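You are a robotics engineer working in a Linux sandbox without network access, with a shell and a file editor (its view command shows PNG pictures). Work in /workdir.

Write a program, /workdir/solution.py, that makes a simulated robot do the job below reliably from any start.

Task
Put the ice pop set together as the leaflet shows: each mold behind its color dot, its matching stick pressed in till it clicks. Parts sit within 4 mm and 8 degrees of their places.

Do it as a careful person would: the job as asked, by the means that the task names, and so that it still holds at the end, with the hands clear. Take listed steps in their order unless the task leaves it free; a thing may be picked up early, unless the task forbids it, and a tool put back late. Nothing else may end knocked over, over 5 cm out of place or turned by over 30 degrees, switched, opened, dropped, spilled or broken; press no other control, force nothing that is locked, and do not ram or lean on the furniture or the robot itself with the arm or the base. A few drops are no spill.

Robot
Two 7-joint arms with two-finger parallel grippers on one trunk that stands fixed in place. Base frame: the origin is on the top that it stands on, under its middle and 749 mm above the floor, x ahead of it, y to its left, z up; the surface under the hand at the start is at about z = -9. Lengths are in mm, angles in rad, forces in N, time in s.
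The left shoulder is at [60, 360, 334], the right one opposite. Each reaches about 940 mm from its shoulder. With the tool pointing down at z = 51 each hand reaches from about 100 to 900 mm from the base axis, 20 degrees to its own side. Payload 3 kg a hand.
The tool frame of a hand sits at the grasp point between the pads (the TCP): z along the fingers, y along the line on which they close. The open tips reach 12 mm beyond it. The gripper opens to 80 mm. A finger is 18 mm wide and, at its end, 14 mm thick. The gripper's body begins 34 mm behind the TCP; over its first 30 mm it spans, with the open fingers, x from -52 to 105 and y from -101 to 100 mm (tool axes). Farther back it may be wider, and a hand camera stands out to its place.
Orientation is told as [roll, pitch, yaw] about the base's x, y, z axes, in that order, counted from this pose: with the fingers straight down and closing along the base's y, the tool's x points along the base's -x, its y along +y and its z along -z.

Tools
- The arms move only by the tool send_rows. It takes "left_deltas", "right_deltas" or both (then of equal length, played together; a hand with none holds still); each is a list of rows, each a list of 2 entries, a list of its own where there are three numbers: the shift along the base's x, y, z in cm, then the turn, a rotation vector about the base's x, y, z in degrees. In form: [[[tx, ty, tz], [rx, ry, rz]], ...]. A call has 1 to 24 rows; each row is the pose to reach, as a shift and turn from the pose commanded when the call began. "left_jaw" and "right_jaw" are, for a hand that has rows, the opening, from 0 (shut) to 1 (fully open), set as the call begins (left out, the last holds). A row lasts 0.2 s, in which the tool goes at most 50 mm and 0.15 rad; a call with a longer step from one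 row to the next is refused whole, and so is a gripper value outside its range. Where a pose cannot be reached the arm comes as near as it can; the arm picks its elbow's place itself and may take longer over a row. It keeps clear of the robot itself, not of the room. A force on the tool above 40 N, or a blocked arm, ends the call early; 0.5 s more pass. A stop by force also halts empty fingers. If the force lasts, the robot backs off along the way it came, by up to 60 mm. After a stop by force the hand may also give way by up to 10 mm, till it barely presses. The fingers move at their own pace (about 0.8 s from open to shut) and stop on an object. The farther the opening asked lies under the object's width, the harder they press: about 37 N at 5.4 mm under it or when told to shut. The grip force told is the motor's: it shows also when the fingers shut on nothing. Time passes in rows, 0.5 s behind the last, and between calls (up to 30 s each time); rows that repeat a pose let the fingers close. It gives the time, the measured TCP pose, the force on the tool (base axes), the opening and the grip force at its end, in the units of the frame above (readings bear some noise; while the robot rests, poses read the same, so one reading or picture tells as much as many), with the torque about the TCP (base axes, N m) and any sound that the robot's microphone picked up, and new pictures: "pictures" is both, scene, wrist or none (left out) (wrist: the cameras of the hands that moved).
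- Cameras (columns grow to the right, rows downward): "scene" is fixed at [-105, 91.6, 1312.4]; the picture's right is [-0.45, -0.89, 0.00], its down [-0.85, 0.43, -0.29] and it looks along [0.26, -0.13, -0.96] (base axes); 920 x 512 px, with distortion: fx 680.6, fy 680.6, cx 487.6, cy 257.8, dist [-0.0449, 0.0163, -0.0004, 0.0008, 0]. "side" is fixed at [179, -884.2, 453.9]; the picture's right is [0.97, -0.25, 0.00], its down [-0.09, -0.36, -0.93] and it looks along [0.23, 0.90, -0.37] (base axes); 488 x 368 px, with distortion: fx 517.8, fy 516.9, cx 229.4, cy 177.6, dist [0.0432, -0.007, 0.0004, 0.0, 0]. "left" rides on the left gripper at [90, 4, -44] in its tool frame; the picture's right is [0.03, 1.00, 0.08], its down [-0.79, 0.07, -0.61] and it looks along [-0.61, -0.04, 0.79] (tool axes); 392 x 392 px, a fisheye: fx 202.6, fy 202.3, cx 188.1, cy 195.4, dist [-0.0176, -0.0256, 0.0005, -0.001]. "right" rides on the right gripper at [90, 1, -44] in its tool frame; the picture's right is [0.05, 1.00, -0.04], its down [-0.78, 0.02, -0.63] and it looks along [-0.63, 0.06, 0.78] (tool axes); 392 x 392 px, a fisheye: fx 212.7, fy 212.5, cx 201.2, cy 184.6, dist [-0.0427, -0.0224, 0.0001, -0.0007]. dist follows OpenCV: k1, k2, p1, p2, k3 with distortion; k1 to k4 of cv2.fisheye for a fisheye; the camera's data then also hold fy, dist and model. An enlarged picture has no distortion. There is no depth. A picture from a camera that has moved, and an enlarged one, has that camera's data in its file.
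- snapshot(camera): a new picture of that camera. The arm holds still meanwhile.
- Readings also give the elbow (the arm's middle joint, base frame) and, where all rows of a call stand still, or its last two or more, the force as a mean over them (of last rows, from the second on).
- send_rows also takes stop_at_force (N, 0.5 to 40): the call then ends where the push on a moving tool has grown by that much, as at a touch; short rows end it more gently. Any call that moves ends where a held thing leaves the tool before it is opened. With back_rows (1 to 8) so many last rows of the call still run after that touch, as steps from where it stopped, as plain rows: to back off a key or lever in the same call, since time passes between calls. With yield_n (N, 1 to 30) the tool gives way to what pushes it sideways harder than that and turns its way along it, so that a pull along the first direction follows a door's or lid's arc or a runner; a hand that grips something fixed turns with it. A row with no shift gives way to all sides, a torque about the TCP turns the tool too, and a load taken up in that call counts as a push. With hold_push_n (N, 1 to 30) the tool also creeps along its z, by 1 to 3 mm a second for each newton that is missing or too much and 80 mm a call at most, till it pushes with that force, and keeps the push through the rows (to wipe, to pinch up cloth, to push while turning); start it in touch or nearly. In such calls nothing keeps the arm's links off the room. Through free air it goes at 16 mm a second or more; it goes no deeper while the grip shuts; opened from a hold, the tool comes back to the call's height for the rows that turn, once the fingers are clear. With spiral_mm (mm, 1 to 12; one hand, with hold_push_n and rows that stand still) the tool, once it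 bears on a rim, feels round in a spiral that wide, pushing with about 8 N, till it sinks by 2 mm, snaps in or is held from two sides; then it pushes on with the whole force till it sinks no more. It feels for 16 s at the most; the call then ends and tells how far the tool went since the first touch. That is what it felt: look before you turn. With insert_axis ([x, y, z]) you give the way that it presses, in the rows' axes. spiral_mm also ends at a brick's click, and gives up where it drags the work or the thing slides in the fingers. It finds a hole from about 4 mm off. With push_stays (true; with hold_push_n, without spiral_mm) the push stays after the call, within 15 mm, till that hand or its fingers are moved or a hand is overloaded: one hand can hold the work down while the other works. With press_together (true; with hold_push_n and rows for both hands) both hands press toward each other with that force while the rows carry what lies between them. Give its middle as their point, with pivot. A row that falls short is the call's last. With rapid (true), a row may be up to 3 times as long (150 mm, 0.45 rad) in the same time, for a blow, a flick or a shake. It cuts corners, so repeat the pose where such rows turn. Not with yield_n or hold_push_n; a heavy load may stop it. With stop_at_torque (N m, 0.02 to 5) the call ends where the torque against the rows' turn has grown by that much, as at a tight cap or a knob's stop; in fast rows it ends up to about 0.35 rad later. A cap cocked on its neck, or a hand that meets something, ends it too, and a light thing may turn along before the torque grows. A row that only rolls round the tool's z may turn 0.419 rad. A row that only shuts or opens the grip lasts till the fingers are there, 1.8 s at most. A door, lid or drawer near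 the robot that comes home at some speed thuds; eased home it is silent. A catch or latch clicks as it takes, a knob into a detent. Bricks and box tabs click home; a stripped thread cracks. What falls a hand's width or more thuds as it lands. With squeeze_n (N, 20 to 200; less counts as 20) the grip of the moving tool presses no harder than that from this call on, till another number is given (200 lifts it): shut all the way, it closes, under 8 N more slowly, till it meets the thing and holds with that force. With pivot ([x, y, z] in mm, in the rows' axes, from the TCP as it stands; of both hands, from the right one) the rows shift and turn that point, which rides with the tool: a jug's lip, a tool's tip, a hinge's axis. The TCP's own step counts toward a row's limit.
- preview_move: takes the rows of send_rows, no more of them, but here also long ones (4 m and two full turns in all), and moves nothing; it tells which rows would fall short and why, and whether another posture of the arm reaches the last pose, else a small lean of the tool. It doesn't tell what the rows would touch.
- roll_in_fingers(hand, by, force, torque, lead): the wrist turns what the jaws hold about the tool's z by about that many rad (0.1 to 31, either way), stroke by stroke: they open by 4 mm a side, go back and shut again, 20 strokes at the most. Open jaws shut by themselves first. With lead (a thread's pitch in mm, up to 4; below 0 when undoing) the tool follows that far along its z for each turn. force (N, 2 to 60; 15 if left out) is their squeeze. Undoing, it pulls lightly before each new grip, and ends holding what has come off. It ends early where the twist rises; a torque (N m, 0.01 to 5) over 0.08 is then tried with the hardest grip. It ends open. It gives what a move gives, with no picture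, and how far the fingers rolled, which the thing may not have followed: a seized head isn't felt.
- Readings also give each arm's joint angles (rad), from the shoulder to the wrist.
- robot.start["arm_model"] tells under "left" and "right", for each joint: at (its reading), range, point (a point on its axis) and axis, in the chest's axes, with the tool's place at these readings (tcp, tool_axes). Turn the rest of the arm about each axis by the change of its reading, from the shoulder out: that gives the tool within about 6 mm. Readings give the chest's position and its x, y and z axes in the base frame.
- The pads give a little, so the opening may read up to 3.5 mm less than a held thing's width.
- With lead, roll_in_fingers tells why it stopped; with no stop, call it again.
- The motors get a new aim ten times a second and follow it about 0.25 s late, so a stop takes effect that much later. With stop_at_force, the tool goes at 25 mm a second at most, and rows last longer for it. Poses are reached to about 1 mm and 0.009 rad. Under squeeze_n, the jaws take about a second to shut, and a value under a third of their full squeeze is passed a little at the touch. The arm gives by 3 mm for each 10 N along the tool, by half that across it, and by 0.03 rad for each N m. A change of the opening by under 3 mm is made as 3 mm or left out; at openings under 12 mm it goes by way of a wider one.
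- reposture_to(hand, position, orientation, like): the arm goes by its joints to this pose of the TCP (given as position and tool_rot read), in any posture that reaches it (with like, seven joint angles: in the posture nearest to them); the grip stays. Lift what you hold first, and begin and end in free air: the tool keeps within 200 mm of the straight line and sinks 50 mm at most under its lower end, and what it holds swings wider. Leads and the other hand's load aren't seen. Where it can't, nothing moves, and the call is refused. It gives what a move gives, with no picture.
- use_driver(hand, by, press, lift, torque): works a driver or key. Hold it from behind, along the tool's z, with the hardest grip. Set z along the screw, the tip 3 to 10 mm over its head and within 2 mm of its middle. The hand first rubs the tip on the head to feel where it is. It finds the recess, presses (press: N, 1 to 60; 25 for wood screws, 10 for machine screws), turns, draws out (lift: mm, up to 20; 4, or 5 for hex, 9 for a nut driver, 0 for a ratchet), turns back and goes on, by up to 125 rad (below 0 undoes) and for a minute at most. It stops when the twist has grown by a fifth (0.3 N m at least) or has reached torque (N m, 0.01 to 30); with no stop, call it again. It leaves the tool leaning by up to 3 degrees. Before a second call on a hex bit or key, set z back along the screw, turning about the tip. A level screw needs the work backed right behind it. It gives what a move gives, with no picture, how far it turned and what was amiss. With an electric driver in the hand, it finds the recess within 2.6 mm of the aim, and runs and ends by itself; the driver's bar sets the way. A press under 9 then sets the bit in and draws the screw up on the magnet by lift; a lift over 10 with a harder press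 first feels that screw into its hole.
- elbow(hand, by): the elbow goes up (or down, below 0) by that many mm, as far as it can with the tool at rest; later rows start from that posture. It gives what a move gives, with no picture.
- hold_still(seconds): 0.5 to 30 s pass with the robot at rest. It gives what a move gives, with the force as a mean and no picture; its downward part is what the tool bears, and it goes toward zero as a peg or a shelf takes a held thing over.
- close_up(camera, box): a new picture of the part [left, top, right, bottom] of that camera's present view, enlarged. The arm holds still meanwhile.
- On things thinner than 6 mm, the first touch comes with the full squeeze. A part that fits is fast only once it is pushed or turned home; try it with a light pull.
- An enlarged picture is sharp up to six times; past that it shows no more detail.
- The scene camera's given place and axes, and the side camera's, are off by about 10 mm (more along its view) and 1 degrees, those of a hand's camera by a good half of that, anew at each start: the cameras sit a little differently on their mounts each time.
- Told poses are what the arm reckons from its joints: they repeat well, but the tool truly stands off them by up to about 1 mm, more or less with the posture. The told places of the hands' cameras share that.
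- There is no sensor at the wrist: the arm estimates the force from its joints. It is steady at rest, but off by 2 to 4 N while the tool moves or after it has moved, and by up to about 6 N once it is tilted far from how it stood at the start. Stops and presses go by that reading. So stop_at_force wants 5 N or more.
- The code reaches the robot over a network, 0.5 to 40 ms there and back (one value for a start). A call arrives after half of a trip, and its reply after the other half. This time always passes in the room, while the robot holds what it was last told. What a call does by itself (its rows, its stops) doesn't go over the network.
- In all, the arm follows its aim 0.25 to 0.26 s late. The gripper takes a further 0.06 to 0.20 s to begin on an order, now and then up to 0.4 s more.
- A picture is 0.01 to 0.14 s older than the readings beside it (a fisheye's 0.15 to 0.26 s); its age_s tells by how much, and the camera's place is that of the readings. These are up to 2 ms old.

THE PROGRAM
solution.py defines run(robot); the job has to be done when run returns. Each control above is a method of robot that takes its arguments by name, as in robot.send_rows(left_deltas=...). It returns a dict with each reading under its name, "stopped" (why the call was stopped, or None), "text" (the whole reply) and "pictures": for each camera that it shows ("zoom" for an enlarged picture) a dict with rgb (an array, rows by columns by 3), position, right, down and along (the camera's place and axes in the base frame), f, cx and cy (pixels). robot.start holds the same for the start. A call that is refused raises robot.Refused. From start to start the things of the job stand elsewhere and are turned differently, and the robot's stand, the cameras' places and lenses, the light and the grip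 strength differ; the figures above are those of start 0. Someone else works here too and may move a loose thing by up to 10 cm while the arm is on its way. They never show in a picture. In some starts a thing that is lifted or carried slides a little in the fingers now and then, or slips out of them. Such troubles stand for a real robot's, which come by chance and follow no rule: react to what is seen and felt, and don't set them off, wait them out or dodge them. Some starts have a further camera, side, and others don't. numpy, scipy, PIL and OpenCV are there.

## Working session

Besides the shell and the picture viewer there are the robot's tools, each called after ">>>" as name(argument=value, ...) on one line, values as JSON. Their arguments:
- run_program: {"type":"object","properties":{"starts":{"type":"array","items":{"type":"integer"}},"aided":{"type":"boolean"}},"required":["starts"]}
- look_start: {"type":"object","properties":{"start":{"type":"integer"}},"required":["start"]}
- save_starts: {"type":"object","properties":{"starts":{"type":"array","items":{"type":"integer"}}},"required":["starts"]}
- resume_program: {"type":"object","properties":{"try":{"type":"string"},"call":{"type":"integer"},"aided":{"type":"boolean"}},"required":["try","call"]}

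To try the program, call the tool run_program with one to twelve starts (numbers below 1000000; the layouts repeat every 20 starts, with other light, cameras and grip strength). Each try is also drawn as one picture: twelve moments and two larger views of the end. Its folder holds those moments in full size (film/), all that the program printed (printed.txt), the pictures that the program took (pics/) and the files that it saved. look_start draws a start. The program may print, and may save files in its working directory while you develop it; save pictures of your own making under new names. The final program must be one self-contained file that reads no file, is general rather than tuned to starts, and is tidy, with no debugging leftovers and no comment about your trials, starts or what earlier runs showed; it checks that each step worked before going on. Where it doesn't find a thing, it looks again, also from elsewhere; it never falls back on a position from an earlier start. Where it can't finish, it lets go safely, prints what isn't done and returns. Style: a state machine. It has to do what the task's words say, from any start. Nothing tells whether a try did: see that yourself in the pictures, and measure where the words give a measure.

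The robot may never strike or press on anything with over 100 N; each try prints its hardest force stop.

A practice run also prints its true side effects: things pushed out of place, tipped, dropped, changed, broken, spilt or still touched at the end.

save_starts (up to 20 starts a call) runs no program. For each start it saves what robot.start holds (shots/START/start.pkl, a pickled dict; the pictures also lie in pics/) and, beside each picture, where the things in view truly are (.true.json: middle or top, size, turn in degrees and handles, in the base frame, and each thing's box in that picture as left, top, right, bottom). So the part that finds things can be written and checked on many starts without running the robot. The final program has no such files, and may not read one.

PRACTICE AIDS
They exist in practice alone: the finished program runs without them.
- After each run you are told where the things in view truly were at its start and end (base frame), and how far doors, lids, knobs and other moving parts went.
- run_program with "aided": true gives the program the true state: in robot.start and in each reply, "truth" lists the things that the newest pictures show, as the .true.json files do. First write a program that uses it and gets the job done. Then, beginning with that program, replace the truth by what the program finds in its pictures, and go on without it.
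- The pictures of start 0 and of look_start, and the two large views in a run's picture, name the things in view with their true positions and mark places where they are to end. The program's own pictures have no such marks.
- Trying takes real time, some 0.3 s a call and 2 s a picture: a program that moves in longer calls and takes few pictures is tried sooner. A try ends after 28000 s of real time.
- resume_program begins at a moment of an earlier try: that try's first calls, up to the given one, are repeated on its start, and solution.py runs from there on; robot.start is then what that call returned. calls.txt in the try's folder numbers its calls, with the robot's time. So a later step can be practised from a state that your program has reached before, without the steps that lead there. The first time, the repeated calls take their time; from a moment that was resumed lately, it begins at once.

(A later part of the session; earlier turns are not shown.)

```bash
cd /workdir && cat dev/src/k_job.py | tail -n +331; cat dev/w_log.py
```

```text
        table.lose(part, end @ inv(start) @ part.pose)
        part.setbacks += 1
        return State.CHOOSE

    def search(self):
        """Looks for the lost parts with the hands' cameras, from several sides at each spot, the likeliest spots first."""
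        table = self.table
        kin = [other.middle for other in self.waiting() if other.kind == self.part.kind and other.pose is not None]
        spots = self.part.hints[:3] or [np.median(kin or [table.stand[:3, 3]], axis=0)]
        spots += sorted(grid((200, 400, 600), (-400, -200, 0, 200, 400), [0]), key=lambda spot: norm(spot - spots[0]))
        for spot in spots:
            for _ in range(2):
                spot = np.r_[spot[:2], table.level + 50]
                place, support = self.eyes.locate(self.part, self.look_round(spot, 170, 5), spot)
                if support < 0.4:
                    break
                middle = carry(place, self.part.shape.middle)
                if support > 0.6 and norm((middle - spot)[:2]) < 70:
                    self.accept(self.part, place)
                    return State.CHOOSE
                spot = middle
        self.part.setbacks += MOST_SETBACKS // 2
        raise Setback("it is nowhere to be seen")

    def approach(self):
        """Brings a hand over the part and takes a close look at it and its neighbours."""
        part, table = self.part, self.table
        hand, _ = self.reach_for()
        self.attempt = None
        self.rig.settle(hand)
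        view = self.rig.look(hand, [part.middle], 110)
        for other in table.parts:
            if other is not part and other.pose is not None and not other.placed and norm(other.middle - part.middle) < 130:
                place, support = self.eyes.refit(other, other.pose, [view])
                if support > 0.65:
                    table.note(other, place)
        self.look_again(view, 12)
        return State.PICK

    def pick(self):
        part, rig = self.part, self.rig
        hand, grasp = self.reach_for()
        if not rig.slide(hand, part.pose @ grasp.tool @ shift(z=-50), rest=2):
            raise Setback("the hand didn't get down to it")
        self.look_again(rig.look(hand, [part.middle], 65), 5)
        place, tool = part.pose, part.pose @ grasp.tool
        self.table.lose(part)
        rig.slide(hand, tool @ shift(z=-38))
        rig.slide(hand, tool, pace=8, stop_at_force=TOUCH)
        if not within(tool, rig.tool(hand), 3.5, 4):
            raise Setback("the fingers didn't get round it")
        rig.shut(hand, SQUEEZE[part.kind])
        if not self.holds(hand, grasp):
            rig.open(hand, grasp.opening)
            raise Setback("the fingers didn't get hold of it")
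        self.mover.hold, part.failed = Hold(hand, part, grasp, inv(grasp.tool)), []
        if part is self.hemmed:
            self.hemmed = None
        if self.table.in_its_mold(part, place):
            return State.REALIGN
        rig.slide(hand, shift(z=25) @ tool, pace=10)
        rig.slide(hand, shift(z=self.attempt.lift) @ tool, pace=20)
        return State.ROUTE

    def route(self):
        """Decides how the held part gets on: to its seat, into the other hand, or down on the table."""
        mover, hold, part = self.mover, self.mover.hold, self.part
        self.check_hold()
        wanted = part in self.due() and self.hemmed not in self.waiting()
        if wanted and hold.grasp.top and mover.plan_set_down(self.seats(), HOVER):
            return State.CARRY
        tops, sides = (takeovers(part, inv(hold.held), self.rig.gap(hold.hand), top) for top in (True, False))
        self.meeting = wanted and mover.plan_handover(
            [grasp for grasp in tops if mover.setting_in(OTHER[hold.hand], part, grasp, self.table.seat(part)) < DETOUR])
        if not self.meeting and not mover.plan_set_down(mover.free_places(self.table.level), LIFT):
            part.setbacks += 1
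            self.meeting = part.setbacks < 2 * MOST_SETBACKS and (mover.plan_handover(sides) or mover.plan_handover(tops))
        return State.HAND_OVER if self.meeting else State.LAY_DOWN

    def hand_over(self):
        rig, mover, hold = self.rig, self.mover, self.mover.hold
        place, grasp, giver_posture, taker_posture = self.meeting
        giver, taker = hold.hand, OTHER[hold.hand]
        mover.park(taker)
        mover.travel(giver, place @ inv(hold.held), giver_posture)
        self.check_hold()
        rig.open(taker, grasp.opening)
        mover.travel(taker, place @ grasp.tool @ shift(z=-70), taker_posture)
        rig.settle(taker)
        self.measure_hold(HANDS)
        tool = self.held_pose() @ grasp.tool
        if not within(tool, place @ grasp.tool, 25, 20):
            raise Setback("it has shifted in the fingers")
        rig.slide(taker, tool @ shift(z=-40))
        if not rig.slide(taker, tool, pace=8, stop_at_force=TOUCH):
            raise Setback("the other hand didn't get to it")
        rig.shut(taker, SQUEEZE[self.part.kind])
        if not self.holds(taker, grasp):
            rig.open(taker, grasp.opening)
            raise Setback("the other hand didn't get hold of it")
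        mover.hold = Hold(taker, self.part, grasp, inv(grasp.tool))
        rig.open(giver, hold.grasp.width + 16)
        rig.slide(giver, rig.aim(giver) @ shift(z=-80), pace=20, rest=2)
        self.measure_hold(HANDS)
        return State.ROUTE

    def lay_down(self):
        mover, hold, part = self.mover, self.mover.hold, self.part
        options = mover.plan_set_down(mover.free_places(self.table.level), LIFT)
        if not options:
            raise Setback("there is no place to lay it down")
        good = (option for option in options if mover.plan_pick(part, option[0], self.table.seat(part)).cost < DETOUR)
        place, posture = next(good, options[0])
        tool = place @ inv(hold.held)
        mover.park(OTHER[hold.hand])
        mover.travel(hold.hand, shift(z=LIFT) @ tool, posture)
        self.rig.slide(hold.hand, shift(z=45) @ tool, pace=20)
        self.rig.slide(hold.hand, shift(z=-2) @ tool, pace=4, stop_at_force=6)
        self.check_hold()
        self.let_go()
        part.setbacks += 1
        return State.CHOOSE

    def carry(self):
        """Takes the part over its seat and sees where the stand is now."""
        hold, stand = self.mover.hold, self.table.stand
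        seat, posture = self.mover.plan_set_down(self.seats(), HOVER)[0]
        self.mover.park(OTHER[hold.hand])
        self.mover.travel(hold.hand, shift(z=HOVER) @ seat @ inv(hold.held), posture)
        self.check_hold()
        self.post_watcher()
        if not self.eyes.refit_stand(self.watch(stand, 125)):
            raise Setback("the stand isn't where it was")
        return State.SET_IN if within(stand, self.table.stand, 5, 4) else State.ROUTE

    def set_in(self):
        """Lowers a mold into its slot, or a stick's blade into its mold."""
        rig, hand = self.rig, self.mover.hold.hand
        self.measure_hold(self.watchers)
        if self.part.kind == "stick":
            views = self.watch(self.table.seat(self.part), 60)
            if not self.see_mold(views):
                self.verify(self.table.twin(self.part), views)
        entry, depth = (55, -1) if self.part.kind == "mold" else (70, 42)
        rig.slide(hand, shift(z=HOVER - 20) @ self.seated_tool(), pace=10)
        goal = shift(z=depth) @ self.seated_tool()
        if rig.slide(hand, shift(z=entry) @ self.seated_tool(), pace=10, stop_at_force=TOUCH):
            rig.slide(hand, goal, pace=5, stop_at_force=TOUCH)
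        self.check_hold()
        if not within(goal, rig.tool(hand), 6, 5):
            self.measure_hold(self.watchers)
            if not within(shift(z=depth) @ self.seated_tool(), rig.tool(hand), 4, 5):
                raise Setback("it met something on its way in")
        if self.part.kind == "stick":
            return State.PRESS
        self.let_go()
        return State.CHECK

    def press(self):
        """Presses the stick, a little farther each time, till it has clicked and bears on the rim."""
        rig, hand, part = self.rig, self.mover.hold.hand, self.part
        home, clicks = self.seated_tool(), rig.clicks
        rig.slide(hand, shift(z=4) @ home, pace=4, stop_at_force=TOUCH)
        for height in np.arange((rig.tool(hand) - home)[2, 3] - 2, -30, -2):
            enough = FIRM_PUSH / 2 if rig.clicks > clicks else FIRM_PUSH
            if not rig.slide(hand, shift(z=height) @ home, rest=1) or rig.force(hand)[2] > enough:
                break
        part.clicked |= rig.clicks > clicks
        rig.slide(hand, shift(z=0.5) @ rig.tool(hand), pace=5)
        if part.clicked:
            self.let_go()
            return State.CHECK
        part.setbacks += 1
        if part.setbacks >= MOST_SETBACKS:
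            raise Setback("it doesn't click")
        return State.REALIGN

    def realign(self):
        """Eases a stick just off its mold's rim, so little that a mold which comes along stays in its slot."""
        rig, hand = self.rig, self.mover.hold.hand
        self.check_hold()
        rig.slide(hand, shift(z=12) @ rig.tool(hand), pace=5)
        self.post_watcher()
        self.measure_hold(self.watchers)
        self.see_mold(self.watch(self.table.seat(self.part), 60))
        rig.slide(hand, shift(z=14) @ self.seated_tool(), pace=3, stop_at_force=TOUCH)
        return State.PRESS

    def check(self):
        """Looks whether the part sits as it should."""
        self.verify(self.part, self.watch(self.table.seat(self.part), 65))
        return State.CHOOSE

    def inspect(self):
        """Looks over all that has been put together."""
        self.shaken = False
        views = self.look_round(self.table.stand[:3, 3] + SEAT_HEIGHT * Z, 125, 4)
        if not (views and self.eyes.refit_stand(views)):
            raise Setback("the stand isn't where it was")
        for part in self.table.parts:
            if part.placed and (part.kind == "stick" or not self.table.twin(part).placed):
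                self.part = part
                self.verify(part, views)
        self.part = None
        return State.CHOOSE if self.due() else State.FINISH

    def recover(self):
        """Draws both hands clear, and has the table looked at anew."""
        rig, hold = self.rig, self.mover.hold
        for hand in HANDS:
            rig.settle(hand)
        if hold and not self.holds(hold.hand, hold.grasp):
            self.table.lose(hold.part, self.held_pose())
            self.mover.hold, self.shaken = None, True
        elif hold and self.table.in_its_mold(hold.part, self.held_pose()):
            self.put_down_here()
        hold = self.mover.hold
        for hand in sorted(HANDS, key=self.mover.carries):
            if apart(*map(rig.tool, HANDS))[0] < 90:
                rig.slide(hand, rig.tool(hand) @ shift(z=-70), pace=15)
            rise = (self.table.level if self.table else 0) + (210 if hold else 160) - rig.tool(hand)[2, 3]
            if rise > 0:
                rig.slide(hand, shift(z=rise) @ rig.tool(hand), pace=15)
        return State.SURVEY if self.table else State.CALIBRATE

    def finish(self):
        if self.mover.hold:
            with contextlib.suppress(Setback, self.rig.robot.Refused):
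                self.lay_down()
        if self.mover.hold:
            self.put_down_here()
        self.park_both()
        return State.DONE


def run(robot):
    Job(robot).run()


# ======================= DEV WRAPPER =======================
import builtins, pickle, time, os
np.set_printoptions(precision=1,suppress=True,linewidth=170)
_LOG=open('log.txt','w'); _G={'n':0,'truth':{},'job':None}
os.makedirs('v',exist_ok=True)
def log(*a):
    _LOG.write('%6.1f '%(_G['job'].rig.reading['t'] if _G['job'] else 0)+' '.join(map(str,a))+'\n'); _LOG.flush()
def print(*a):
    log('PRINT',*a); _G['p']=_G.get('p',0)+1
    if a[0].startswith(('Not done','All molds')): builtins.print(_G['p']-1,'setbacks;',*a)
    elif _G['p']>=CAP: _G['job'].setbacks=99
CAP=10
def _wrap(cls,name,after=None,before=None):
    f=getattr(cls,name)
    def g(self,*a,**k):
        if before: before(self,*a,**k)
        r=f(self,*a,**k)
        if after:
            try: after(self,r,*a,**k)
            except Exception as e: log('HOOKERR',name,repr(e))
        return r
    setattr(cls,name,g)
for _s in State:
    if _s is not State.DONE: _wrap(Job,_s.name.lower(),before=lambda self,n=_s.name:(log('==',n,self.part,'call',_G['calls']),_dump(self,n)))
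class _Robot:
    def __init__(s,r): s.r=r; s.start=r.start; s.Refused=r.Refused; _G['calls']=0
    def __getattr__(s,n):
        def f(**k):
            _G['calls']+=1
            try: o=getattr(s.r,n)(**k)
            except s.r.Refused as e: log('REFUSED',n,e); raise
            _G['last']=n
            if n in('close_up','snapshot'): _G['truth']={t['name']:t for t in o.get('truth') or []}
            return o
        return f
def _note(self,r,hand,aim,o):
    extra=[l for l in o['text'].split('\n') if not l.startswith(('t:','left_','right_','chest','left joints','right joints','stops so far','head pan'))]
    if not r or extra or _G['last']!='reposture_to' and (norm(self.force(hand))>6 or o[hand+'_grasp_force']>5):
        log('   ',_G['last'][:4],hand,self.told_tool(hand)[:3,3],'off',(self.told_tool(hand)-aim)[:3,3],'gap',self.gap(hand),'F',self.force(hand),'' if r else 'NOT REACHED',o['stopped'] or '',extra or '')
_wrap(Rig,'note',_note)
def _swing(self,r,hand,goal,q):
    if abs(self.posture(hand)-q).max()>0.3: log('    posture off',hand,q,self.posture(hand))
_wrap(Rig,'swing',_swing)
def _look(self,v,name,*a,**k):
    _G['n']+=1; v.n=_G['n']; v.truth=_G['truth']; j=_G['job']; tb=j.table; h=j.mover.hold
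    pickle.dump(dict(name=name,png=cv2.imencode('.png',(v.rgb*self.whites[name]).round().astype('u1'))[1],f=v.focal,cx=v.middle[0],cy=v.middle[1],camera=v.camera,white=self.whites[name],blinds=v.blinds,truth=v.truth,
        tools={x:self.tool(x) for x in HANDS},hold=h and (h.hand,str(h.part),h.held),part=str(j.part),
        table=tb and dict(stand=tb.stand,scale=tb.scale,leaflet=tb.leaflet,tray=tb.tray,hues=j.eyes.hues,parts=[(p.color,p.pose,p.home,p.placed) for p in tb.parts])),open('v/%03d.pkl'%v.n,'wb'))
_wrap(Rig,'look',_look)
def _err(part,place,view):
    t=view.truth.get(f'{part.color} ice pop {part.kind}')
    return '' if not t or place is None else 'ERR %s tilt %.0f/%d'%(carry(place,part.shape.middle)-t['centre'],np.degrees(np.arccos(np.clip(place[2,2],-1,1))),t['tilt'])
_fit=fit
def fit(shape,guess,sights,*a,**k):
    r=_fit(shape,guess,sights,*a,**k); _G.setdefault('sup',[]).append(round(float(r[1]),2)); _G['views']=[s.view for s in sights]; return r
def _sup(): return _G.pop('sup',[])
_wrap(Eyes,'refit',lambda s,r,part,guess,views,*a,**k:log('  refit',part,[v.n for v in views],_sup(),np.array(apart(guess,r[0])),_err(part,r[0],views[0])))
def _found(tag):
    def f(s,r,part,views,*a,**k):
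        views=views if isinstance(views,list) else [views]
        log('  '+tag,part,[v.n for v in views],max(_sup(),default=0),round(r[1],2),*([carry(r[0],part.shape.middle),_err(part,r[0],views[0])] if r[0] is not None else [None]))
    return f
_wrap(Eyes,'spot',_found('spot')); _wrap(Eyes,'locate',_found('locate'))
_wrap(Mover,'plan_drag',lambda s,r,part,*a:log('  drag',part,r and (r[0],r[1][:3,3],r[2][:3,3],r[1][:3,2].round(2).tolist())))
def _dump(j,n):
    if not j.table or n not in('CHOOSE','RECOVER','SEARCH','MAKE_ROOM','SURVEY'): return
    t,r,h=j.table,j.rig,j.mover.hold; ix=lambda p:None if p is None else t.parts.index(p)
    os.makedirs('s',exist_ok=True)
    pickle.dump(dict(state=n,n=_G['n'],calls=_G['calls'],drops=_G.get('drops',0),start=_G['start'],reading={k:v for k,v in r.reading.items() if k not in('pictures','truth')},
      rig=dict(aims=r.aims,clicks=r.clicks,mounts=r.mounts,whites=r.whites,offsets=r.offsets),
      table=dict(stand=t.stand,scale=t.scale,leaflet=t.leaflet,tray=t.tray,tray_frame=t.tray_frame),colors=[p.color for p in t.parts[:6]],
      parts=[dict(pose=p.pose,home=p.home,placed=p.placed,clicked=p.clicked,setbacks=p.setbacks,hints=p.hints) for p in t.parts],
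      hues=j.eyes.hues,part=ix(j.part),hold=h and (h.hand,ix(h.part),h.part.grasps.index(h.grasp),h.held),parked=j.mover.parked,
      job=dict(watchers=j.watchers,setbacks=j.setbacks,shaken=j.shaken)),open('s/%d_%s.pkl'%(_G['calls'],n),'wb'))
def _restore(robot,d):
    rb=_Robot(robot); rb.start=_G['start']=d['start']; j=Job(rb); _G.update(n=d['n'],calls=d['calls'],drops=99)
    j.rig.reading.update(d['reading']); vars(j.rig).update(d['rig'])
    t=j.table=Table(d['table']['stand'],d['table']['scale'],d['colors']); vars(t).update(d['table'])
    for p,q in zip(t.parts,d['parts']): vars(p).update(q)
    j.eyes=Eyes(j.rig,t,d['hues']); j.mover.obstacles=t.obstacles; j.mover.parked=d['parked']; vars(j).update(d['job'])
    j.part=None if d['part'] is None else t.parts[d['part']]; h=d['hold']
    if h: j.mover.hold=Hold(h[0],t.parts[h[1]],t.parts[h[1]].grasps[h[2]],h[3])
    j.calibrate=lambda:State[d['state']]
    return j
RESUME=None
def _mh(s,r,hold,views):
    d=hold.held@hold.grasp.tool; log('  hold',hold.hand,[v.n for v in _G['views']],_sup(),d[:3,3],np.degrees(spin(d)),_err(hold.part,s.rig.tool(hold.hand)@hold.held,_G['views'][0]))
_wrap(Eyes,'measure_hold',_mh)
def _st(s,r,view):
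    view=view[0] if isinstance(view,list) else view
    t=view.truth.get('ice pop stand'); S=s.table.stand
    log('  stand',view.n,r,_sup(),S[:3,3],round(np.degrees(spin(S)[2]),1),t and ('TRUE',t['centre'][:2],t['yaw']) or '')
_wrap(Eyes,'refit_stand',_st); _wrap(Eyes,'find_stand',_st)
_wrap(Mover,'plan_pick',lambda s,r,part,place,seat:log('  plan',part,'cost %.1f'%r.cost,r.hand,r.grasp and ('z %.0f w %.0f open %.0f tilt %.0f lift %d'%(r.grasp.tool[2,3],r.grasp.width,r.grasp.opening,np.degrees(np.arccos(min(1,-(place@r.grasp.tool)[2,2]))),r.lift)),r.posture))
_wrap(Mover,'watch',lambda s,r,seat:log('  watch',r,(s.rig.camera(OTHER[s.hold.hand])-seat)[:3,3]@s.rig.tool(s.hold.hand)[:3,:3]))
_cal=calibrate
def calibrate(*a):
    r=_cal(*a); log('  calibrated',[n[0]+str(len(s.slots)) for n,_,s in a[0]],r[0][:3,3],round(r[1],3),'rms %.3f'%r[4]); return r
def run(robot):
    t=time.process_time()
    if RESUME: _G['job']=_restore(robot,pickle.loads(__import__('base64').b64decode(RESUME)))
    else:
        _G['start']={k:v for k,v in robot.start.items() if k not in('pictures','truth')}
        _G['start']['pictures']={n:{**p,'rgb':np.zeros(p['rgb'].shape[:2]+(0,),'u1')} for n,p in robot.start['pictures'].items()}
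        _G['job']=Job(_Robot(robot))
    _G['job'].run(); log('cpu',round(time.process_time()-t),'pictures',_G['n'],'calls',_G['calls'])
```

```bash
cd /workdir && for r in 023_start61 023_start65 023_start67; do echo "=== $r"; grep -n -B14 -A8 "PRINT.*pick" runs/$r/log.txt | grep -v " plan " | cut -c1-200; done; cat dev/vw.py
```

```text
=== 023_start61
83- 145.6     send right [212.3 -30.8  76.9] off [ 0.2 -0.1 -0.1] gap 28.2 F [-0.9 -0.3 -0.5] NOT REACHED stopped in row 12 (right hand): the force on the tool changed by as much as was asked; the com
84- 149.6 == CHECK yellow mold call 94
85- 149.6   refit yellow mold [25, 26] [0.98] [1.2 0.6] 
86- 149.6 == CHOOSE yellow mold call 96
89- 149.6 == APPROACH orange mold call 96
91- 189.8   refit red mold [27] [0.78] [0.4 0.8] 
92- 189.8   refit orange mold [27] [0.88] [1.3 0.2] 
93- 189.8 == PICK orange mold call 104
95- 203.5   refit orange mold [28] [0.94] [0.1 0.1] 
96- 205.3     send left [219.4 257.8  44.1] off [ 5.7 -0.4 28. ] gap 54.1 F [-0.5 -0.6  0.9] NOT REACHED  ["left hand out of reach, approached as far as the arm can: row 2 (row 2: the arm would meet t
97: 205.3 PRINT orange mold, pick: the fingers didn't get round it
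98- 205.3 == RECOVER orange mold call 110
99- 209.5     send left [219.  257.8 133. ] off [ -0.3  -0.  -20.1] gap 54.1 F [ 0.1  0.8 -1.5] NOT REACHED  ['left hand out of reach, approached as far as the arm can: row 7 (row 7: joint 5, 6 at its
100- 209.5 == SURVEY orange mold call 113
101- 215.7   stand 30 True [] [261.6  21.3  41.4] -158.6 
102- 215.7   refit red mold [31, 32] [0.97] [0.3 0.6] 
103- 215.7   refit purple mold [31, 32] [0.58] [0.5 0.1] 
104- 215.7   refit blue mold [31, 32] [0.94] [0.1 0. ] 
105- 215.7   refit green mold [31, 32] [0.87] [0.8 0.5] 
--
148- 332.1     send right [273.1  -6.6  77.3] off [0.  0.5 0.5] gap 28.2 F [-3.3  0.9 -0.7]   
149- 336.1 == CHECK orange mold call 193
150- 336.1   refit orange mold [48, 49] [0.92] [1.  1.1] 
151- 336.1 == CHOOSE orange mold call 195
153- 336.1 == APPROACH red mold call 195
155- 361.3   refit purple mold [50] [0.85] [0.6 0.6] 
156- 361.3   refit red mold [50] [0.99] [1.  1.9] 
157- 361.3 == PICK red mold call 201
159- 373.4   refit red mold [51] [1.0] [0.3 0.1] 
160- 378.1     send left [272.2 324.3  16.6] off [-0.3 -0.  -0. ] gap 50.7 F [ 0.7 -0.5  0.4]   
161- 379.3     send left [272.2 324.3  16.6] off [-0.3 -0.  -0. ] gap 50.7 F [ 0.5 -0.4  0.4]   
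162: 380.6 PRINT red mold, pick: the fingers didn't get hold of it
163- 380.6 == RECOVER red mold call 210
164- 385.0 == SURVEY red mold call 213
165- 386.9   stand 53 True [] [261.6  21.3  41.4] -158.6 
166- 386.9   refit purple mold [54, 55] [0.65] [0.6 0.6] 
167- 386.9   refit blue mold [54, 55] [0.92] [0.1 0. ] 
168- 386.9   refit green mold [54, 55] [0.89] [0.9 0.2] 
169- 386.9   refit yellow stick [54, 55] [1.0] [0.  0.1] 
170- 386.9   refit orange stick [54, 55] [0.97] [0.  0.2] 
=== 023_start65
50-  49.8   spot green mold [14] 0 0.62 None
51-  49.8   spot purple mold [13] 0.65 0.74 [298.5 436.5  11.7] 
52-  49.8   spot purple mold [14] 0 0.62 None
53-  49.8 == CHOOSE None call 43
55-  49.8 == APPROACH yellow mold call 43
57-  67.1   refit orange mold [15] [0.9] [2.6 0.2] 
58-  67.1   refit red mold [15] [1.0] [2.7 1.2] 
59-  67.1   refit green mold [15] [0.72] [3.2 0.3] 
60-  67.1   refit yellow mold [15] [0.75] [8.3 0.8] 
61-  67.1 == PICK yellow mold call 47
63-  72.4   refit yellow mold [16] [0.94] [5.9 0.5] 
64:  72.4 PRINT yellow mold, pick: it isn't where it was
65-  72.4 == RECOVER yellow mold call 51
66-  76.7 == SURVEY yellow mold call 54
67-  78.5   stand 18 True [] [364.1  91.2  42.8] -74.2 
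68-  78.5   refit orange mold [19, 20] [0.77] [2.8 0.2] 
69-  78.5   refit red mold [19, 20] [0.75] [2.8 1.2] 
70-  78.5   refit purple mold [19, 20] [0.65] [0. 0.] 
71-  78.5   refit blue mold [19, 20] [0.92] [0.2 0.1] 
72-  78.5   refit green mold [19, 20] [0.64] [3.2 0.3] 
--
239- 525.5     send right [318.4 145.2 132.7] off [-0.6  0.2  0.3] gap 26.3 F [0.4 0.4 0.5]   
240- 528.4     send right [318.7 145.2  76.2] off [-0.3  0.2 -0.2] gap 26.3 F [ 1.4 -0.3  1.4]   
241- 532.5 == CHECK green mold call 339
242- 532.5   refit green mold [84, 85] [0.97] [0.3 0.9] 
243- 532.5 == CHOOSE green mold call 341
245- 532.5 == APPROACH blue mold call 341
247- 555.6   refit blue mold [86] [0.96] [1.6 0.3] 
248- 555.6 == PICK blue mold call 348
250- 565.7   refit blue mold [87] [0.98] [0.4 0. ] 
251- 570.4     send left [328.7 282.6  22.5] off [-0.7  0.1 -0.2] gap 47.9 F [0.1 0.8 0.9]   
252- 571.5     send left [328.7 282.6  22.5] off [-0.7  0.1 -0.2] gap 47.9 F [0.1 0.7 0.9]   
253: 573.0 PRINT blue mold, pick: the fingers didn't get hold of it
254- 573.0 == RECOVER blue mold call 357
255- 577.4 == SURVEY blue mold call 360
256- 581.9   stand 89 True [] [364.1  91.4  42.8] -74.2 
257- 581.9   refit yellow stick [90, 91] [0.99] [0.1 0.2] 
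258- 581.9   refit orange stick [90, 91] [0.96] [0.2 0.2] 
259- 581.9   refit red stick [90, 91] [0.98] [0.1 0.1] 
260- 581.9   refit purple stick [90, 91] [0.99] [0.2 0.1] 
261- 581.9   refit blue stick [90, 91] [1.0] [0.1 0.2] 
=== 023_start67
243- 665.0     send left [241.2 362.  133.7] off [-0.2 -0.   0.8] gap 45.6 F [ 0.7 -0.7 -1.4]   
244- 665.0 == ROUTE purple mold call 366
245- 665.0 == LAY_DOWN purple mold call 366
247- 675.5     send left [381.6 439.1  64.5] off [ 0.1 -0.1 -0.3] gap 45.6 F [ 1.  -2.4 -0.4]   
248- 678.0     send left [381.4 439.2  32.2] off [-0.1 -0.  14.5] gap 45.6 F [ 1.2 -0.7 -1. ] NOT REACHED stopped in row 10 (left hand): the force on the tool changed by as much as was asked; the comm
249- 682.0 == CHOOSE purple mold call 372
251- 682.0 == APPROACH purple mold call 372
253- 704.2   refit purple mold [87] [0.6] [7.9 4.1] 
254- 704.2 == PICK purple mold call 378
256- 713.2   refit purple mold [88] [0.45] [2.3 0.4] 
257: 713.2 PRINT purple mold, pick: it isn't where it was
258- 713.2 == RECOVER purple mold call 382
259- 716.9 == SURVEY purple mold call 385
260- 722.9   stand 90 True [1.0] [237.3  26.6  47.1] 23.3 
261- 722.9   stand 90 True [] [237.3  26.6  47.1] 23.3 
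262- 722.9   refit yellow stick [91, 92] [0.98] [0.  0.1] 
263- 722.9   refit orange stick [91, 92] [0.97] [0.1 0.5] 
264- 722.9   refit red stick [91, 92] [0.96] [0.3 0.1] 
265- 722.9   refit purple stick [91, 92] [0.98] [0. 0.] 
"""load dumped views: import vw; v,tb,eyes=vw.load('011_start6',12)"""
import sys,pickle,types
sys.path.insert(0,'/workdir/dev')
from core import *
import core
np.set_printoptions(precision=2,suppress=True,linewidth=170)
def load(run,n):
    d=pickle.load(open(f'/workdir/runs/{run}/v/{n:03d}.pkl','rb'))
    rgb=cv2.imdecode(d['png'],1)
    v=View(d['name'],dict(rgb=rgb,f=d['f'],cx=d['cx'],cy=d['cy']),d['camera'],d['white'],d['blinds']); v.d=d; v.raw=rgb; v.n=n
    t=d['table']; tb=eyes=None
    if t:
        tb=Table(t['stand'],t['scale'],[p[0] for p in t['parts'][:6]]); tb.leaflet=t['leaflet']; tb.tray=t['tray']
        for p,q in zip(tb.parts,t['parts']):
            p.pose,p.home,p.placed=q[1:4]
        eyes=Eyes(None,tb,t['hues'])
        tb.by={str(p):p for p in tb.parts}
    return v,tb,eyes
def draw(v,items,size=640,crop=None):
    im=v.raw[...,::-1].copy(); k=size/max(im.shape[:2]); x0=y0=0
    if crop is not None:
        px=v.pixels(np.array(crop[0])); r=crop[1]*v.focal/v.depth(np.array(crop[0]))
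        x0,y0=px-r; k=size/(2*r)
        im=cv2.warpAffine(im,np.array([[k,0,-k*x0],[0,k,-k*y0]]),(size,size),flags=cv2.INTER_CUBIC)
    else: im=cv2.warpAffine(im,np.array([[k,0,0],[0,k,0.]]),(size,size),flags=cv2.INTER_AREA)
    for shape,place,col in items:
        if place is None: continue
        pts,_=outline(v,[carry(place,p) for p in shape.pieces],200)
        for p in (v.pixels(pts)-(x0,y0))*k:
            if abs(p).max()<5000: cv2.circle(im,tuple(np.round(p*8).astype(int)),6,col,-1,cv2.LINE_AA,3)
    cv2.putText(im,f"{v.n} {v.name} {v.d['part']}",(4,16),0,0.55,(255,0,255),2)
    return im
def show(ims,cols=3,out='/workdir/dev/v.jpg'):
    ims=list(ims); cols=min(cols,len(ims))
    while len(ims)%cols: ims.append(np.zeros_like(ims[0]))
    cv2.imwrite(out,np.vstack([np.hstack(ims[i:i+cols]) for i in range(0,len(ims),cols)]),[1,88])
def known(v,tb):
    if not tb: return []
    it=[(p.shape,p.pose,(0,0,0)) for p in tb.parts]+[(tb.plate,tb.stand,(255,0,0))]
    h=v.d['hold']
    if h: it.append((tb.by[h[1]].shape,v.d['tools'][h[0]]@h[2],(255,255,0)))
    return it
if __name__=='__main__':
    run=sys.argv[1]; ims=[]; a=[x for x in sys.argv[2:] if x.isdigit()]
    for n in a:
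        v,tb,e=load(run,int(n)); ims.append(draw(v,[] if 'raw' in sys.argv else known(v,tb),800 if len(a)<3 else 520 if len(a)<7 else 400))
    show(ims,2 if len(a) in(2,4) else 3 if len(a)<7 else 4)
```

```bash
cd /workdir && sed -n '87,99p;152,162p' runs/023_start61/log.txt | cut -c1-330; echo; sed -n '163,215p' runs/023_start61/log.txt | grep -v "refit .* stick" | cut -c1-200; echo ======; sed -n '244,290p' runs/023_start65/log.txt | grep -v "refit .* stick" | cut -c1-200; cat dev/src/f_parts.py
```

```text
 149.6   plan orange mold cost 16.2 left z -61 w 41 open 54 tilt 11 lift 63 [-0.4  0.3  1.   2.7  2.7 -0.4 -2.2]
 149.6   plan red mold cost 20.1 left z -51 w 41 open 48 tilt 11 lift 63 [ 0.8  0.3 -0.8  2.7 -2.6 -0.4 -0.5]
 149.6 == APPROACH orange mold call 96
 149.6   plan orange mold cost 16.2 left z -61 w 41 open 54 tilt 11 lift 63 [-0.4  0.3  1.   2.7  2.7 -0.4 -2.2]
 189.8   refit red mold [27] [0.78] [0.4 0.8] 
 189.8   refit orange mold [27] [0.88] [1.3 0.2] 
 189.8 == PICK orange mold call 104
 189.8   plan orange mold cost 13.1 left z -62 w 41 open 54 tilt 11 lift 63 [-0.3  0.4  1.   2.7  2.7 -0.4 -2.2]
 203.5   refit orange mold [28] [0.94] [0.1 0.1] 
 205.3     send left [219.4 257.8  44.1] off [ 5.7 -0.4 28. ] gap 54.1 F [-0.5 -0.6  0.9] NOT REACHED  ["left hand out of reach, approached as far as the arm can: row 2 (row 2: the arm would meet the robot's body; short by 6.0 mm and 0.0 rad)"]
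 205.3 PRINT orange mold, pick: the fingers didn't get round it
 205.3 == RECOVER orange mold call 110
 209.5     send left [219.  257.8 133. ] off [ -0.3  -0.  -20.1] gap 54.1 F [ 0.1  0.8 -1.5] NOT REACHED  ['left hand out of reach, approached as far as the arm can: row 7 (row 7: joint 5, 6 at its end (1 is at the shoulder); short by 6.0 mm and 0.0 rad)']
 336.1   plan red mold cost 18.4 left z -11 w 43 open 56 tilt 26 lift 110 [-0.4 -0.1  0.5  2.8  0.1  0.9 -0. ]
 336.1 == APPROACH red mold call 195
 336.1   plan red mold cost 18.4 left z -11 w 43 open 56 tilt 26 lift 110 [-0.4 -0.1  0.5  2.8  0.1  0.9 -0. ]
 361.3   refit purple mold [50] [0.85] [0.6 0.6] 
 361.3   refit red mold [50] [0.99] [1.  1.9] 
 361.3 == PICK red mold call 201
 361.3   plan red mold cost 18.2 left z -11 w 43 open 56 tilt 26 lift 110 [-0.3 -0.1  0.5  2.8  0.1  0.9 -0. ]
 373.4   refit red mold [51] [1.0] [0.3 0.1] 
 378.1     send left [272.2 324.3  16.6] off [-0.3 -0.  -0. ] gap 50.7 F [ 0.7 -0.5  0.4]   
 379.3     send left [272.2 324.3  16.6] off [-0.3 -0.  -0. ] gap 50.7 F [ 0.5 -0.4  0.4]   
 380.6 PRINT red mold, pick: the fingers didn't get hold of it

 380.6 == RECOVER red mold call 210
 385.0 == SURVEY red mold call 213
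 386.9   stand 53 True [] [261.6  21.3  41.4] -158.6 
 386.9   refit purple mold [54, 55] [0.65] [0.6 0.6] 
 386.9   refit blue mold [54, 55] [0.92] [0.1 0. ] 
 386.9   refit green mold [54, 55] [0.89] [0.9 0.2] 
 386.9   spot red mold [54] 0.97 0.93 [242.9 325.7   7.9] 
 386.9   spot red mold [55] 0 0.62 None
 386.9   spot red mold [54] 0.97 0.93 [242.9 325.7   7.9] 
 386.9   spot red mold [55] 0 0.62 None
 386.9 == CHOOSE red mold call 218
 386.9 == SEARCH red mold call 218
 421.2   locate red mold [56, 57, 58, 59, 60] 0.9 0.9 [243.1 325.4   5.8] 
 421.2 == CHOOSE red mold call 242
 421.2   plan red mold cost 20.5 left z -15 w 43 open 56 tilt 8 lift 110 [ 2.1  0.3 -1.8  2.8 -2.6 -0.4 -0.4]
 421.2 == APPROACH red mold call 242
 421.2   plan red mold cost 20.5 left z -15 w 43 open 56 tilt 8 lift 110 [ 2.1  0.3 -1.8  2.8 -2.6 -0.4 -0.4]
 443.4   refit purple mold [61] [0.92] [1.2 0.3] 
 443.4   refit red mold [61] [0.8] [0.8 0.6] 
 443.4 == PICK red mold call 248
 443.4   plan red mold cost 20.2 left z -15 w 43 open 56 tilt 8 lift 110 [ 2.1  0.3 -1.9  2.8 -2.6 -0.4 -0.4]
 450.0   refit red mold [62] [0.69] [0.9 0.1] 
 455.0     send left [267.5 323.4  14.7] off [-0.1 -0.1  0.4] gap 46.2 F [-0.7 -0.1  0.8]   
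 456.1     send left [267.5 323.4  14.7] off [-0.1 -0.1  0.4] gap 46.2 F [-0.7  0.1  0.9]   
 457.2     send left [268.4 323.6  39.3] off [ 0.6 -0.  -0.1] gap 46.2 F [-0.8 -1.  -2.2]   
 458.8     send left [267.9 322.8 124.6] off [ 0.3 -0.7  0.3] gap 46.2 F [ 0.6  0.9 -0.7]   
 458.8 == ROUTE red mold call 257
 458.8 == LAY_DOWN red mold call 257
 458.8   plan red mold cost 5.7 left z -53 w 41 open 54 tilt 4 lift 110 [-0.5  0.3  0.5  2.3 -0.3  0.7 -3.4]
 462.1 REFUSED reposture_to it found no way there; nothing moved
 468.8     send left [534.3 364.   61.3] off [ 0.1 -0.3 -0.5] gap 46.2 F [0.4 0.8 1.8]   
 471.8     send left [534.7 363.8  15. ] off [ 0.5 -0.5  0.1] gap 46.2 F [1.2 0.4 0.4]   
 475.7 == CHOOSE red mold call 267
 475.7   plan red mold cost 5.7 left z -53 w 41 open 54 tilt 4 lift 110 [-0.5  0.3  0.5  2.3 -0.3  0.7 -3.4]
 475.7 == APPROACH red mold call 267
 475.7   plan red mold cost 5.7 left z -53 w 41 open 54 tilt 4 lift 110 [-0.5  0.3  0.5  2.3 -0.3  0.7 -3.4]
 485.1   refit red mold [63] [0.91] [2.3 0.4] 
 485.1 == PICK red mold call 272
 485.1   plan red mold cost 5.6 left z -53 w 41 open 54 tilt 4 lift 110 [-0.5  0.3  0.5  2.3 -0.3  0.6 -3.4]
 489.2   refit red mold [64] [0.93] [0.4 0.1] 
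 494.2     send left [566.8 347.9  12.5] off [-0.  -0.3  0.5] gap 41.1 F [-0.6 -0.7 -0.2]   
 495.3     send left [566.8 347.9  12.5] off [-0.  -0.3  0.5] gap 41.1 F [-0.9 -0.6  0.1]   
 496.4     send left [566.9 347.7  37.2] off [-0.  -0.4  0.2] gap 41.1 F [-0.6 -1.  -1.9]   
 498.0     send left [566.4 348.3 122.2] off [-0.6  0.3  0.2] gap 41.1 F [ 0.2  0.5 -1.1]   
 498.0 == ROUTE red mold call 282
 498.0 == HAND_OVER red mold call 282
 510.3   hold left [65, 66] [0.98] [-0.2 -0.3  2.2] [0.  0.  0.2] 
======
 532.5   plan blue mold cost 18.9 left z -10 w 41 open 54 tilt 26 lift 110 [ 0.2 -0.  -0.1  2.7  0.3  0.9 -2.9]
 532.5 == APPROACH blue mold call 341
 532.5   plan blue mold cost 18.9 left z -10 w 41 open 54 tilt 26 lift 110 [ 0.2 -0.  -0.1  2.7  0.3  0.9 -2.9]
 555.6   refit blue mold [86] [0.96] [1.6 0.3] 
 555.6 == PICK blue mold call 348
 555.6   plan blue mold cost 19.0 left z -9 w 41 open 54 tilt 26 lift 110 [ 0.2 -0.  -0.1  2.7  0.3  0.9 -2.9]
 565.7   refit blue mold [87] [0.98] [0.4 0. ] 
 570.4     send left [328.7 282.6  22.5] off [-0.7  0.1 -0.2] gap 47.9 F [0.1 0.8 0.9]   
 571.5     send left [328.7 282.6  22.5] off [-0.7  0.1 -0.2] gap 47.9 F [0.1 0.7 0.9]   
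 573.0 PRINT blue mold, pick: the fingers didn't get hold of it
 573.0 == RECOVER blue mold call 357
 577.4 == SURVEY blue mold call 360
 581.9   stand 89 True [] [364.1  91.4  42.8] -74.2 
 581.9   spot blue mold [90] 0.91 0.89 [303.  269.5  11.7] 
 581.9   spot blue mold [91] 0 0.62 None
 581.9   spot blue mold [90] 0.91 0.89 [303.  269.5  11.7] 
 581.9   spot blue mold [91] 0 0.62 None
 581.9 == CHOOSE blue mold call 365
 581.9 == SEARCH blue mold call 365
 609.5   locate blue mold [92, 93, 94, 95, 96] 0.86 0.86 [302.6 271.   12.8] 
 609.5 == CHOOSE blue mold call 386
 609.5   plan blue mold cost 10.9 right z -40 w 39 open 52 tilt 5 lift 110 [ 0.8  0.7  0.5  1.7 -0.5  0.9  1.1]
 609.5 == APPROACH blue mold call 386
 609.5   plan blue mold cost 10.9 right z -40 w 39 open 52 tilt 5 lift 110 [ 0.8  0.7  0.5  1.7 -0.5  0.9  1.1]
 637.0   refit blue mold [97] [0.86] [1.9 0.4] 
 637.0 == PICK blue mold call 391
 637.0   plan blue mold cost 11.0 right z -40 w 39 open 52 tilt 5 lift 110 [ 0.8  0.7  0.5  1.7 -0.5  0.9  1.2]
 645.5   refit blue mold [98] [0.88] [0.9 0.3] 
 650.5     send right [300.1 270.5  22.5] off [-0.4 -0.3 -0. ] gap 40.0 F [-0.6 -0.8  2. ]   
 651.5     send right [300.1 270.5  22.5] off [-0.4 -0.3 -0. ] gap 39.6 F [-0.7 -0.5  1.7]   
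 652.7     send right [300.7 271.   46.8] off [ 0.2  0.2 -0.7] gap 39.6 F [0.7 0.5 1.5]   
 654.2     send right [300.8 270.7 132.7] off [ 0.3 -0.1  0.2] gap 39.6 F [-0.4  0.1  2.1]   
 654.2 == ROUTE blue mold call 401
 654.2 == HAND_OVER blue mold call 401
 664.8   hold right [99, 100] [0.92] [ 0.2 -0.8  1. ] [-2.9 -0.6  0.4] 
 670.2     send left [343.1  17.  242.1] off [ 0.1  0.2 -0.3] gap 26.6 F [-1.8  0.4  0.7]   
 671.3     send left [343.   17.  242.1] off [ 0.   0.2 -0.3] gap 26.3 F [-1.8  0.6  0.5]   
 674.3   hold left [101, 102] [0.87] [ 0.8 -0.2 -0. ] [ 0.7 -0.5  0. ] 
 674.3 == ROUTE blue mold call 416
 674.3 == CARRY blue mold call 416
 687.4   watch True [  -2.5  294.8 -176. ]
# ---------------------------------------------------------------- finding the parts

def outline(view, pieces, count=160):
    """Points on the visible silhouette of convex pieces, and their outward normals in the picture."""
    polygons = []
    for piece in pieces:
        pixels = view.pixels(piece)
        order = cv2.convexHull(pixels.astype(np.float32), returnPoints=False)[:, 0]
        order = np.r_[order, order[0]]
        edges = np.diff(pixels[order], axis=0)
        run = np.r_[0, np.cumsum(norm(edges, axis=1))]
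        polygons.append((piece[order], pixels[order[1:]], unit(edges[:, ::-1] * (1, -1)), run))
    spacing = sum(polygon[3][-1] for polygon in polygons) / count
    points, normals = [], []
    for own, (loop, _, outward, run) in enumerate(polygons):
        at = np.arange(spacing / 2, run[-1], spacing)
        spots = np.column_stack([np.interp(at, run, loop[:, axis]) for axis in range(3)])
        pixels = view.pixels(spots)
        keep = np.ones(len(at), bool)
        for other, (_, rim, facing_out, _) in enumerate(polygons):
            if other != own:
                keep &= (pixels @ facing_out.T > (rim * facing_out).sum(1)).any(1)
        points.append(spots[keep])
        normals.append(outward[np.searchsorted(run, at) - 1][keep])
    return np.concatenate(points), np.concatenate(normals)


@dataclass
class Sight:
    """A view, an image of it in which one thing is bright, and boxes of what may hide the thing or blend with it."""
    view: View
    image: np.ndarray
    screens: np.ndarray
    alike: np.ndarray


def edge_misses(sight, pieces, reach):
    """Along the silhouette: its points, the way out, how far off the image's edge lies (mm) and how sharp it is."""
    view = sight.view
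    points, normals = outline(view, pieces)
    pixels = view.pixels(points)
    shown = (view.covers(pixels, 4) & ~hidden(view.eye, points, joined([view.blinds, sight.screens]))
             & ~hidden(view.eye, 3 * points - 2 * view.eye, sight.alike))
    points, normals, pixels = points[shown], normals[shown], pixels[shown]
    if not shown.any():
        return points, points, np.zeros(0), np.zeros(0)
    grain = view.depth(points) / view.focal
    pitch = np.maximum(reach / 8 / grain, 0.7)

    def across(image, steps):
        return sample(image, pixels[:, None] + (normals * pitch[:, None])[:, None] * steps[..., None])

    profile = across(sight.image, np.arange(-10.5, 11))
    means = (profile[:, :-2] + profile[:, 1:-1] + profile[:, 2:]) / 3
    drop = means[:, :-3] - means[:, 3:]
    steps = np.arange(-8, 9)
    best = (drop * (1 - 0.5 * (steps / 8) ** 2)).argmax(1)
    # The edge lies where the colors of its two sides are mixed half and half.
    place = steps[best]
    for _ in range(2):
        colors = across(view.rgb, place[:, None] + np.arange(-4.5, 5))
        colors -= colors[:, -2:].mean(1, keepdims=True)
        contrast = colors[:, :2].mean(1, keepdims=True)
        shares = (colors[:, 2:-2] * contrast).sum(2) / ((contrast ** 2).sum(2) + 1)
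        place = place + np.clip(shares, 0, 1).sum(1) - 3
    slant = (normals * (pixels - view.middle)).sum(1, keepdims=True) / view.focal
    outward = np.hstack([normals, -slant]) @ view.camera[:3, :3].T
    return points, outward, place * pitch * grain, drop[np.arange(len(best)), best]


def fit(shape, guess, sights, frame, spread, reach, fewest=15):
    """Refines a pose till the silhouette meets the edges.  Gives the pose and the share of the silhouette that does.

    `spread` tells how far the pose may shift and turn along the axes of `frame`, `reach` how far off an edge
    is looked for, and `fewest` how many points of the silhouette have to be in sight.
    """
    moved, spread, support = np.zeros(6), np.array(spread), 0.0
    grain = max(sight.view.depth(guess[:3, 3]) / sight.view.focal for sight in sights)
    for span in np.r_[reach, np.geomspace(reach, 2, 8)]:
        place = frame @ nudge(moved) @ inv(frame) @ guess
        pieces = [carry(place, piece) for piece in shape.pieces]
        points, outward, misses, sharpness = map(np.concatenate, zip(*(edge_misses(s, pieces, span) for s in sights)))
        if len(points) < fewest:
            return guess, 0.0
        outward = outward @ frame[:3, :3]
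        effect = np.hstack([outward, np.cross(carry(inv(frame), points) - moved[:3], outward)])
        step = np.zeros(6)
        for slack in (span, span / 2, span / 2.5):
            weights = 0.5 * ramp(sharpness, 0.04, 0.25) / (1 + ((misses - effect @ step) / slack) ** 2) ** 2
            step = np.linalg.solve(effect.T @ (effect * weights[:, None]) + np.diag(spread ** -2.0),
                                   effect.T @ (weights * misses) - moved / spread ** 2)
        moved += step
        support = np.mean(ramp(abs(misses - effect @ step) - grain / 2, 1.5, 0.5) * ramp(sharpness, 0.03, 0.1))
    return frame @ nudge(moved) @ inv(frame) @ guess, support


PATCH_PITCH, PATCH_SIZE = 2.0, 80


@dataclass
class Patch:
    """A patch of color as it falls on a level plane from the camera's eye, cut out round its middle."""
    eye: np.ndarray
    middle: np.ndarray
    mask: np.ndarray

    def match(self, pieces):
        """How well the pieces' silhouette covers the patch, and the shift that lays it there."""
        flats = [self.eye + (piece - self.eye) * (self.middle - self.eye)[2] / (piece - self.eye)[:, 2:]
                 for piece in pieces]
        canvas = np.zeros_like(self.mask)
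        for flat in flats:
            cells = (flat - self.middle)[:, 1::-1] / PATCH_PITCH + (PATCH_SIZE - 1) / 2
            cv2.fillConvexPoly(canvas, cv2.convexHull(np.round(cells).astype(np.int32)), 1.0)
        moments = cv2.moments(canvas + 1e-6)
        centre = np.array([moments["m10"], moments["m01"]]) / moments["m00"]
        canvas = cv2.getRectSubPix(canvas, canvas.shape, centre)
        offset = ((PATCH_SIZE - 1) / 2 - centre[::-1]) * PATCH_PITCH
        return np.minimum(canvas, self.mask).sum() / np.maximum(canvas, self.mask).sum(), offset


def find_patches(sight, centre, reach, decoys):
    """The patches of about a part's size within reach of `centre`, the sharpest first, but for those on the decoys."""
    view = sight.view
    span = np.arange(-reach, reach, PATCH_PITCH)
    pixels = view.pixels((grid(span, span, [0]) + centre).reshape(len(span), len(span), 3))
    top = sample(sight.image, pixels) * view.covers(pixels)
    for points in (corners([decoy]) for decoy in decoys):
        rays = points - view.eye
        flat = view.eye + rays * (centre - view.eye)[2] / np.minimum(rays[:, 2:], -20)
        cv2.fillConvexPoly(top, cv2.convexHull(np.int32((flat - centre + reach)[:, 1::-1] / PATCH_PITCH)), 0.0)
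    window = np.ones((3, 3), np.uint8)
    contrast = cv2.morphologyEx(top, cv2.MORPH_GRADIENT, window)
    found = []
    for level in (0.15, 0.3, 0.45, 0.57, 0.67, 0.75, 0.82):
        solid = ndimage.binary_fill_holes(top > level).astype(np.uint8)
        count, labels, stats, middles = cv2.connectedComponentsWithStats(solid, connectivity=4)
        rims = solid > cv2.erode(solid, window)
        for label in range(1, count):
            area = stats[label, 4] * PATCH_PITCH ** 2
            if 500 < area < 9000 and np.mean(top[labels == label] > level) > 0.6:
                sharpness = np.percentile(contrast[rims & (labels == label)], 25)
                middle = centre + np.r_[middles[label, ::-1] * PATCH_PITCH - reach, 0]
                if sharpness > 0.12:
                    mask = cv2.getRectSubPix((labels == label).astype(np.float32), (PATCH_SIZE,) * 2, middles[label])
                    found.append((sharpness, Patch(view.eye, middle, mask)))
    patches = []
    for _, patch in sorted(found, key=lambda entry: -entry[0]):
        if not any(norm(patch.middle - other.middle) < 4 and 0.75 < patch.mask.sum() / other.mask.sum() < 1.33
                   for other in patches):
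            patches.append(patch)
    return patches


def crossing(patches):
    """The point nearest to the sight lines of the patches, and how far off the worst of them passes."""
    across = [np.eye(3) - np.outer(*[unit(patch.middle - patch.eye)] * 2) for patch in patches]
    point = np.linalg.lstsq(sum(across), sum(a @ patch.eye for a, patch in zip(across, patches)), rcond=None)[0]
    return point, max(norm(a @ (point - patch.eye)) for a, patch in zip(across, patches))


def guess_poses(shape, patches, places):
    """(Overlap, pose) for each of the poses, shifted to where it makes these patches, one for each view."""
    guesses = []
    for place in places:
        middle = carry(place, shape.middle)
        if len(patches) > 1:
            spot = crossing(patches)[0]
        else:
            ray = patches[0].middle - patches[0].eye
            spot = patches[0].eye + ray * (middle - patches[0].eye)[2] / ray[2]
        place = shift(*(spot - middle)) @ place
        scores, offsets = zip(*(patch.match([carry(place, piece) for piece in shape.pieces]) for patch in patches))
        guesses.append((np.mean(scores), shift(*np.mean(offsets, axis=0)) @ place))
    return guesses


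def find_panel(view, rim, guess, reach, swivel, stretch=0.0):
    """The level pose and scale of a flat four-cornered panel that is paler than what lies round it, and its score."""
    sides = np.roll(rim, -1, 0) - rim
    spots = (rim + np.linspace(0.08, 0.92, 14)[:, None, None] * sides).reshape(-1, 3)
    outward = np.tile(unit(np.roll(sides, 1, 0)), (14, 1))
    radius = norm(sides, axis=1).max() / 2
    image = view.paleness()
    best = (-np.inf, guess, 1.0)
    spans = reach, np.radians(swivel) * radius, stretch * radius
    for pitch in (12, 5, 2):
        _, start, size = best
        shifts, turns, growths = (pitch * np.arange(-(span // pitch), span // pitch + 1) for span in spans)
        shifts = grid(shifts, shifts, [0])
        blurred = cv2.GaussianBlur(image, (0, 0), pitch / 4 * view.focal / view.depth(start[:3, 3]))
        for arc, growth in itertools.product(turns, growths):
            frame, scale = start @ turn(Z, np.degrees(arc / radius)), size + growth / radius
            inner, outer = (view.pixels(carry(frame, spots * scale + way * outward) + shifts[:, None])
                            for way in (-pitch, pitch))
            steps = np.clip((sample(blurred, inner) - sample(blurred, outer)) / 0.15, -1, 1)
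            scores = (steps * view.covers(outer)).mean(1)
            if scores.max() > best[0]:
                best = scores.max(), shift(*shifts[scores.argmax()]) @ frame, scale
        spans = [min(span, 1.3 * pitch) for span in spans]
        best = (best[0] if pitch == 2 else -np.inf), *best[1:]
    return best
```

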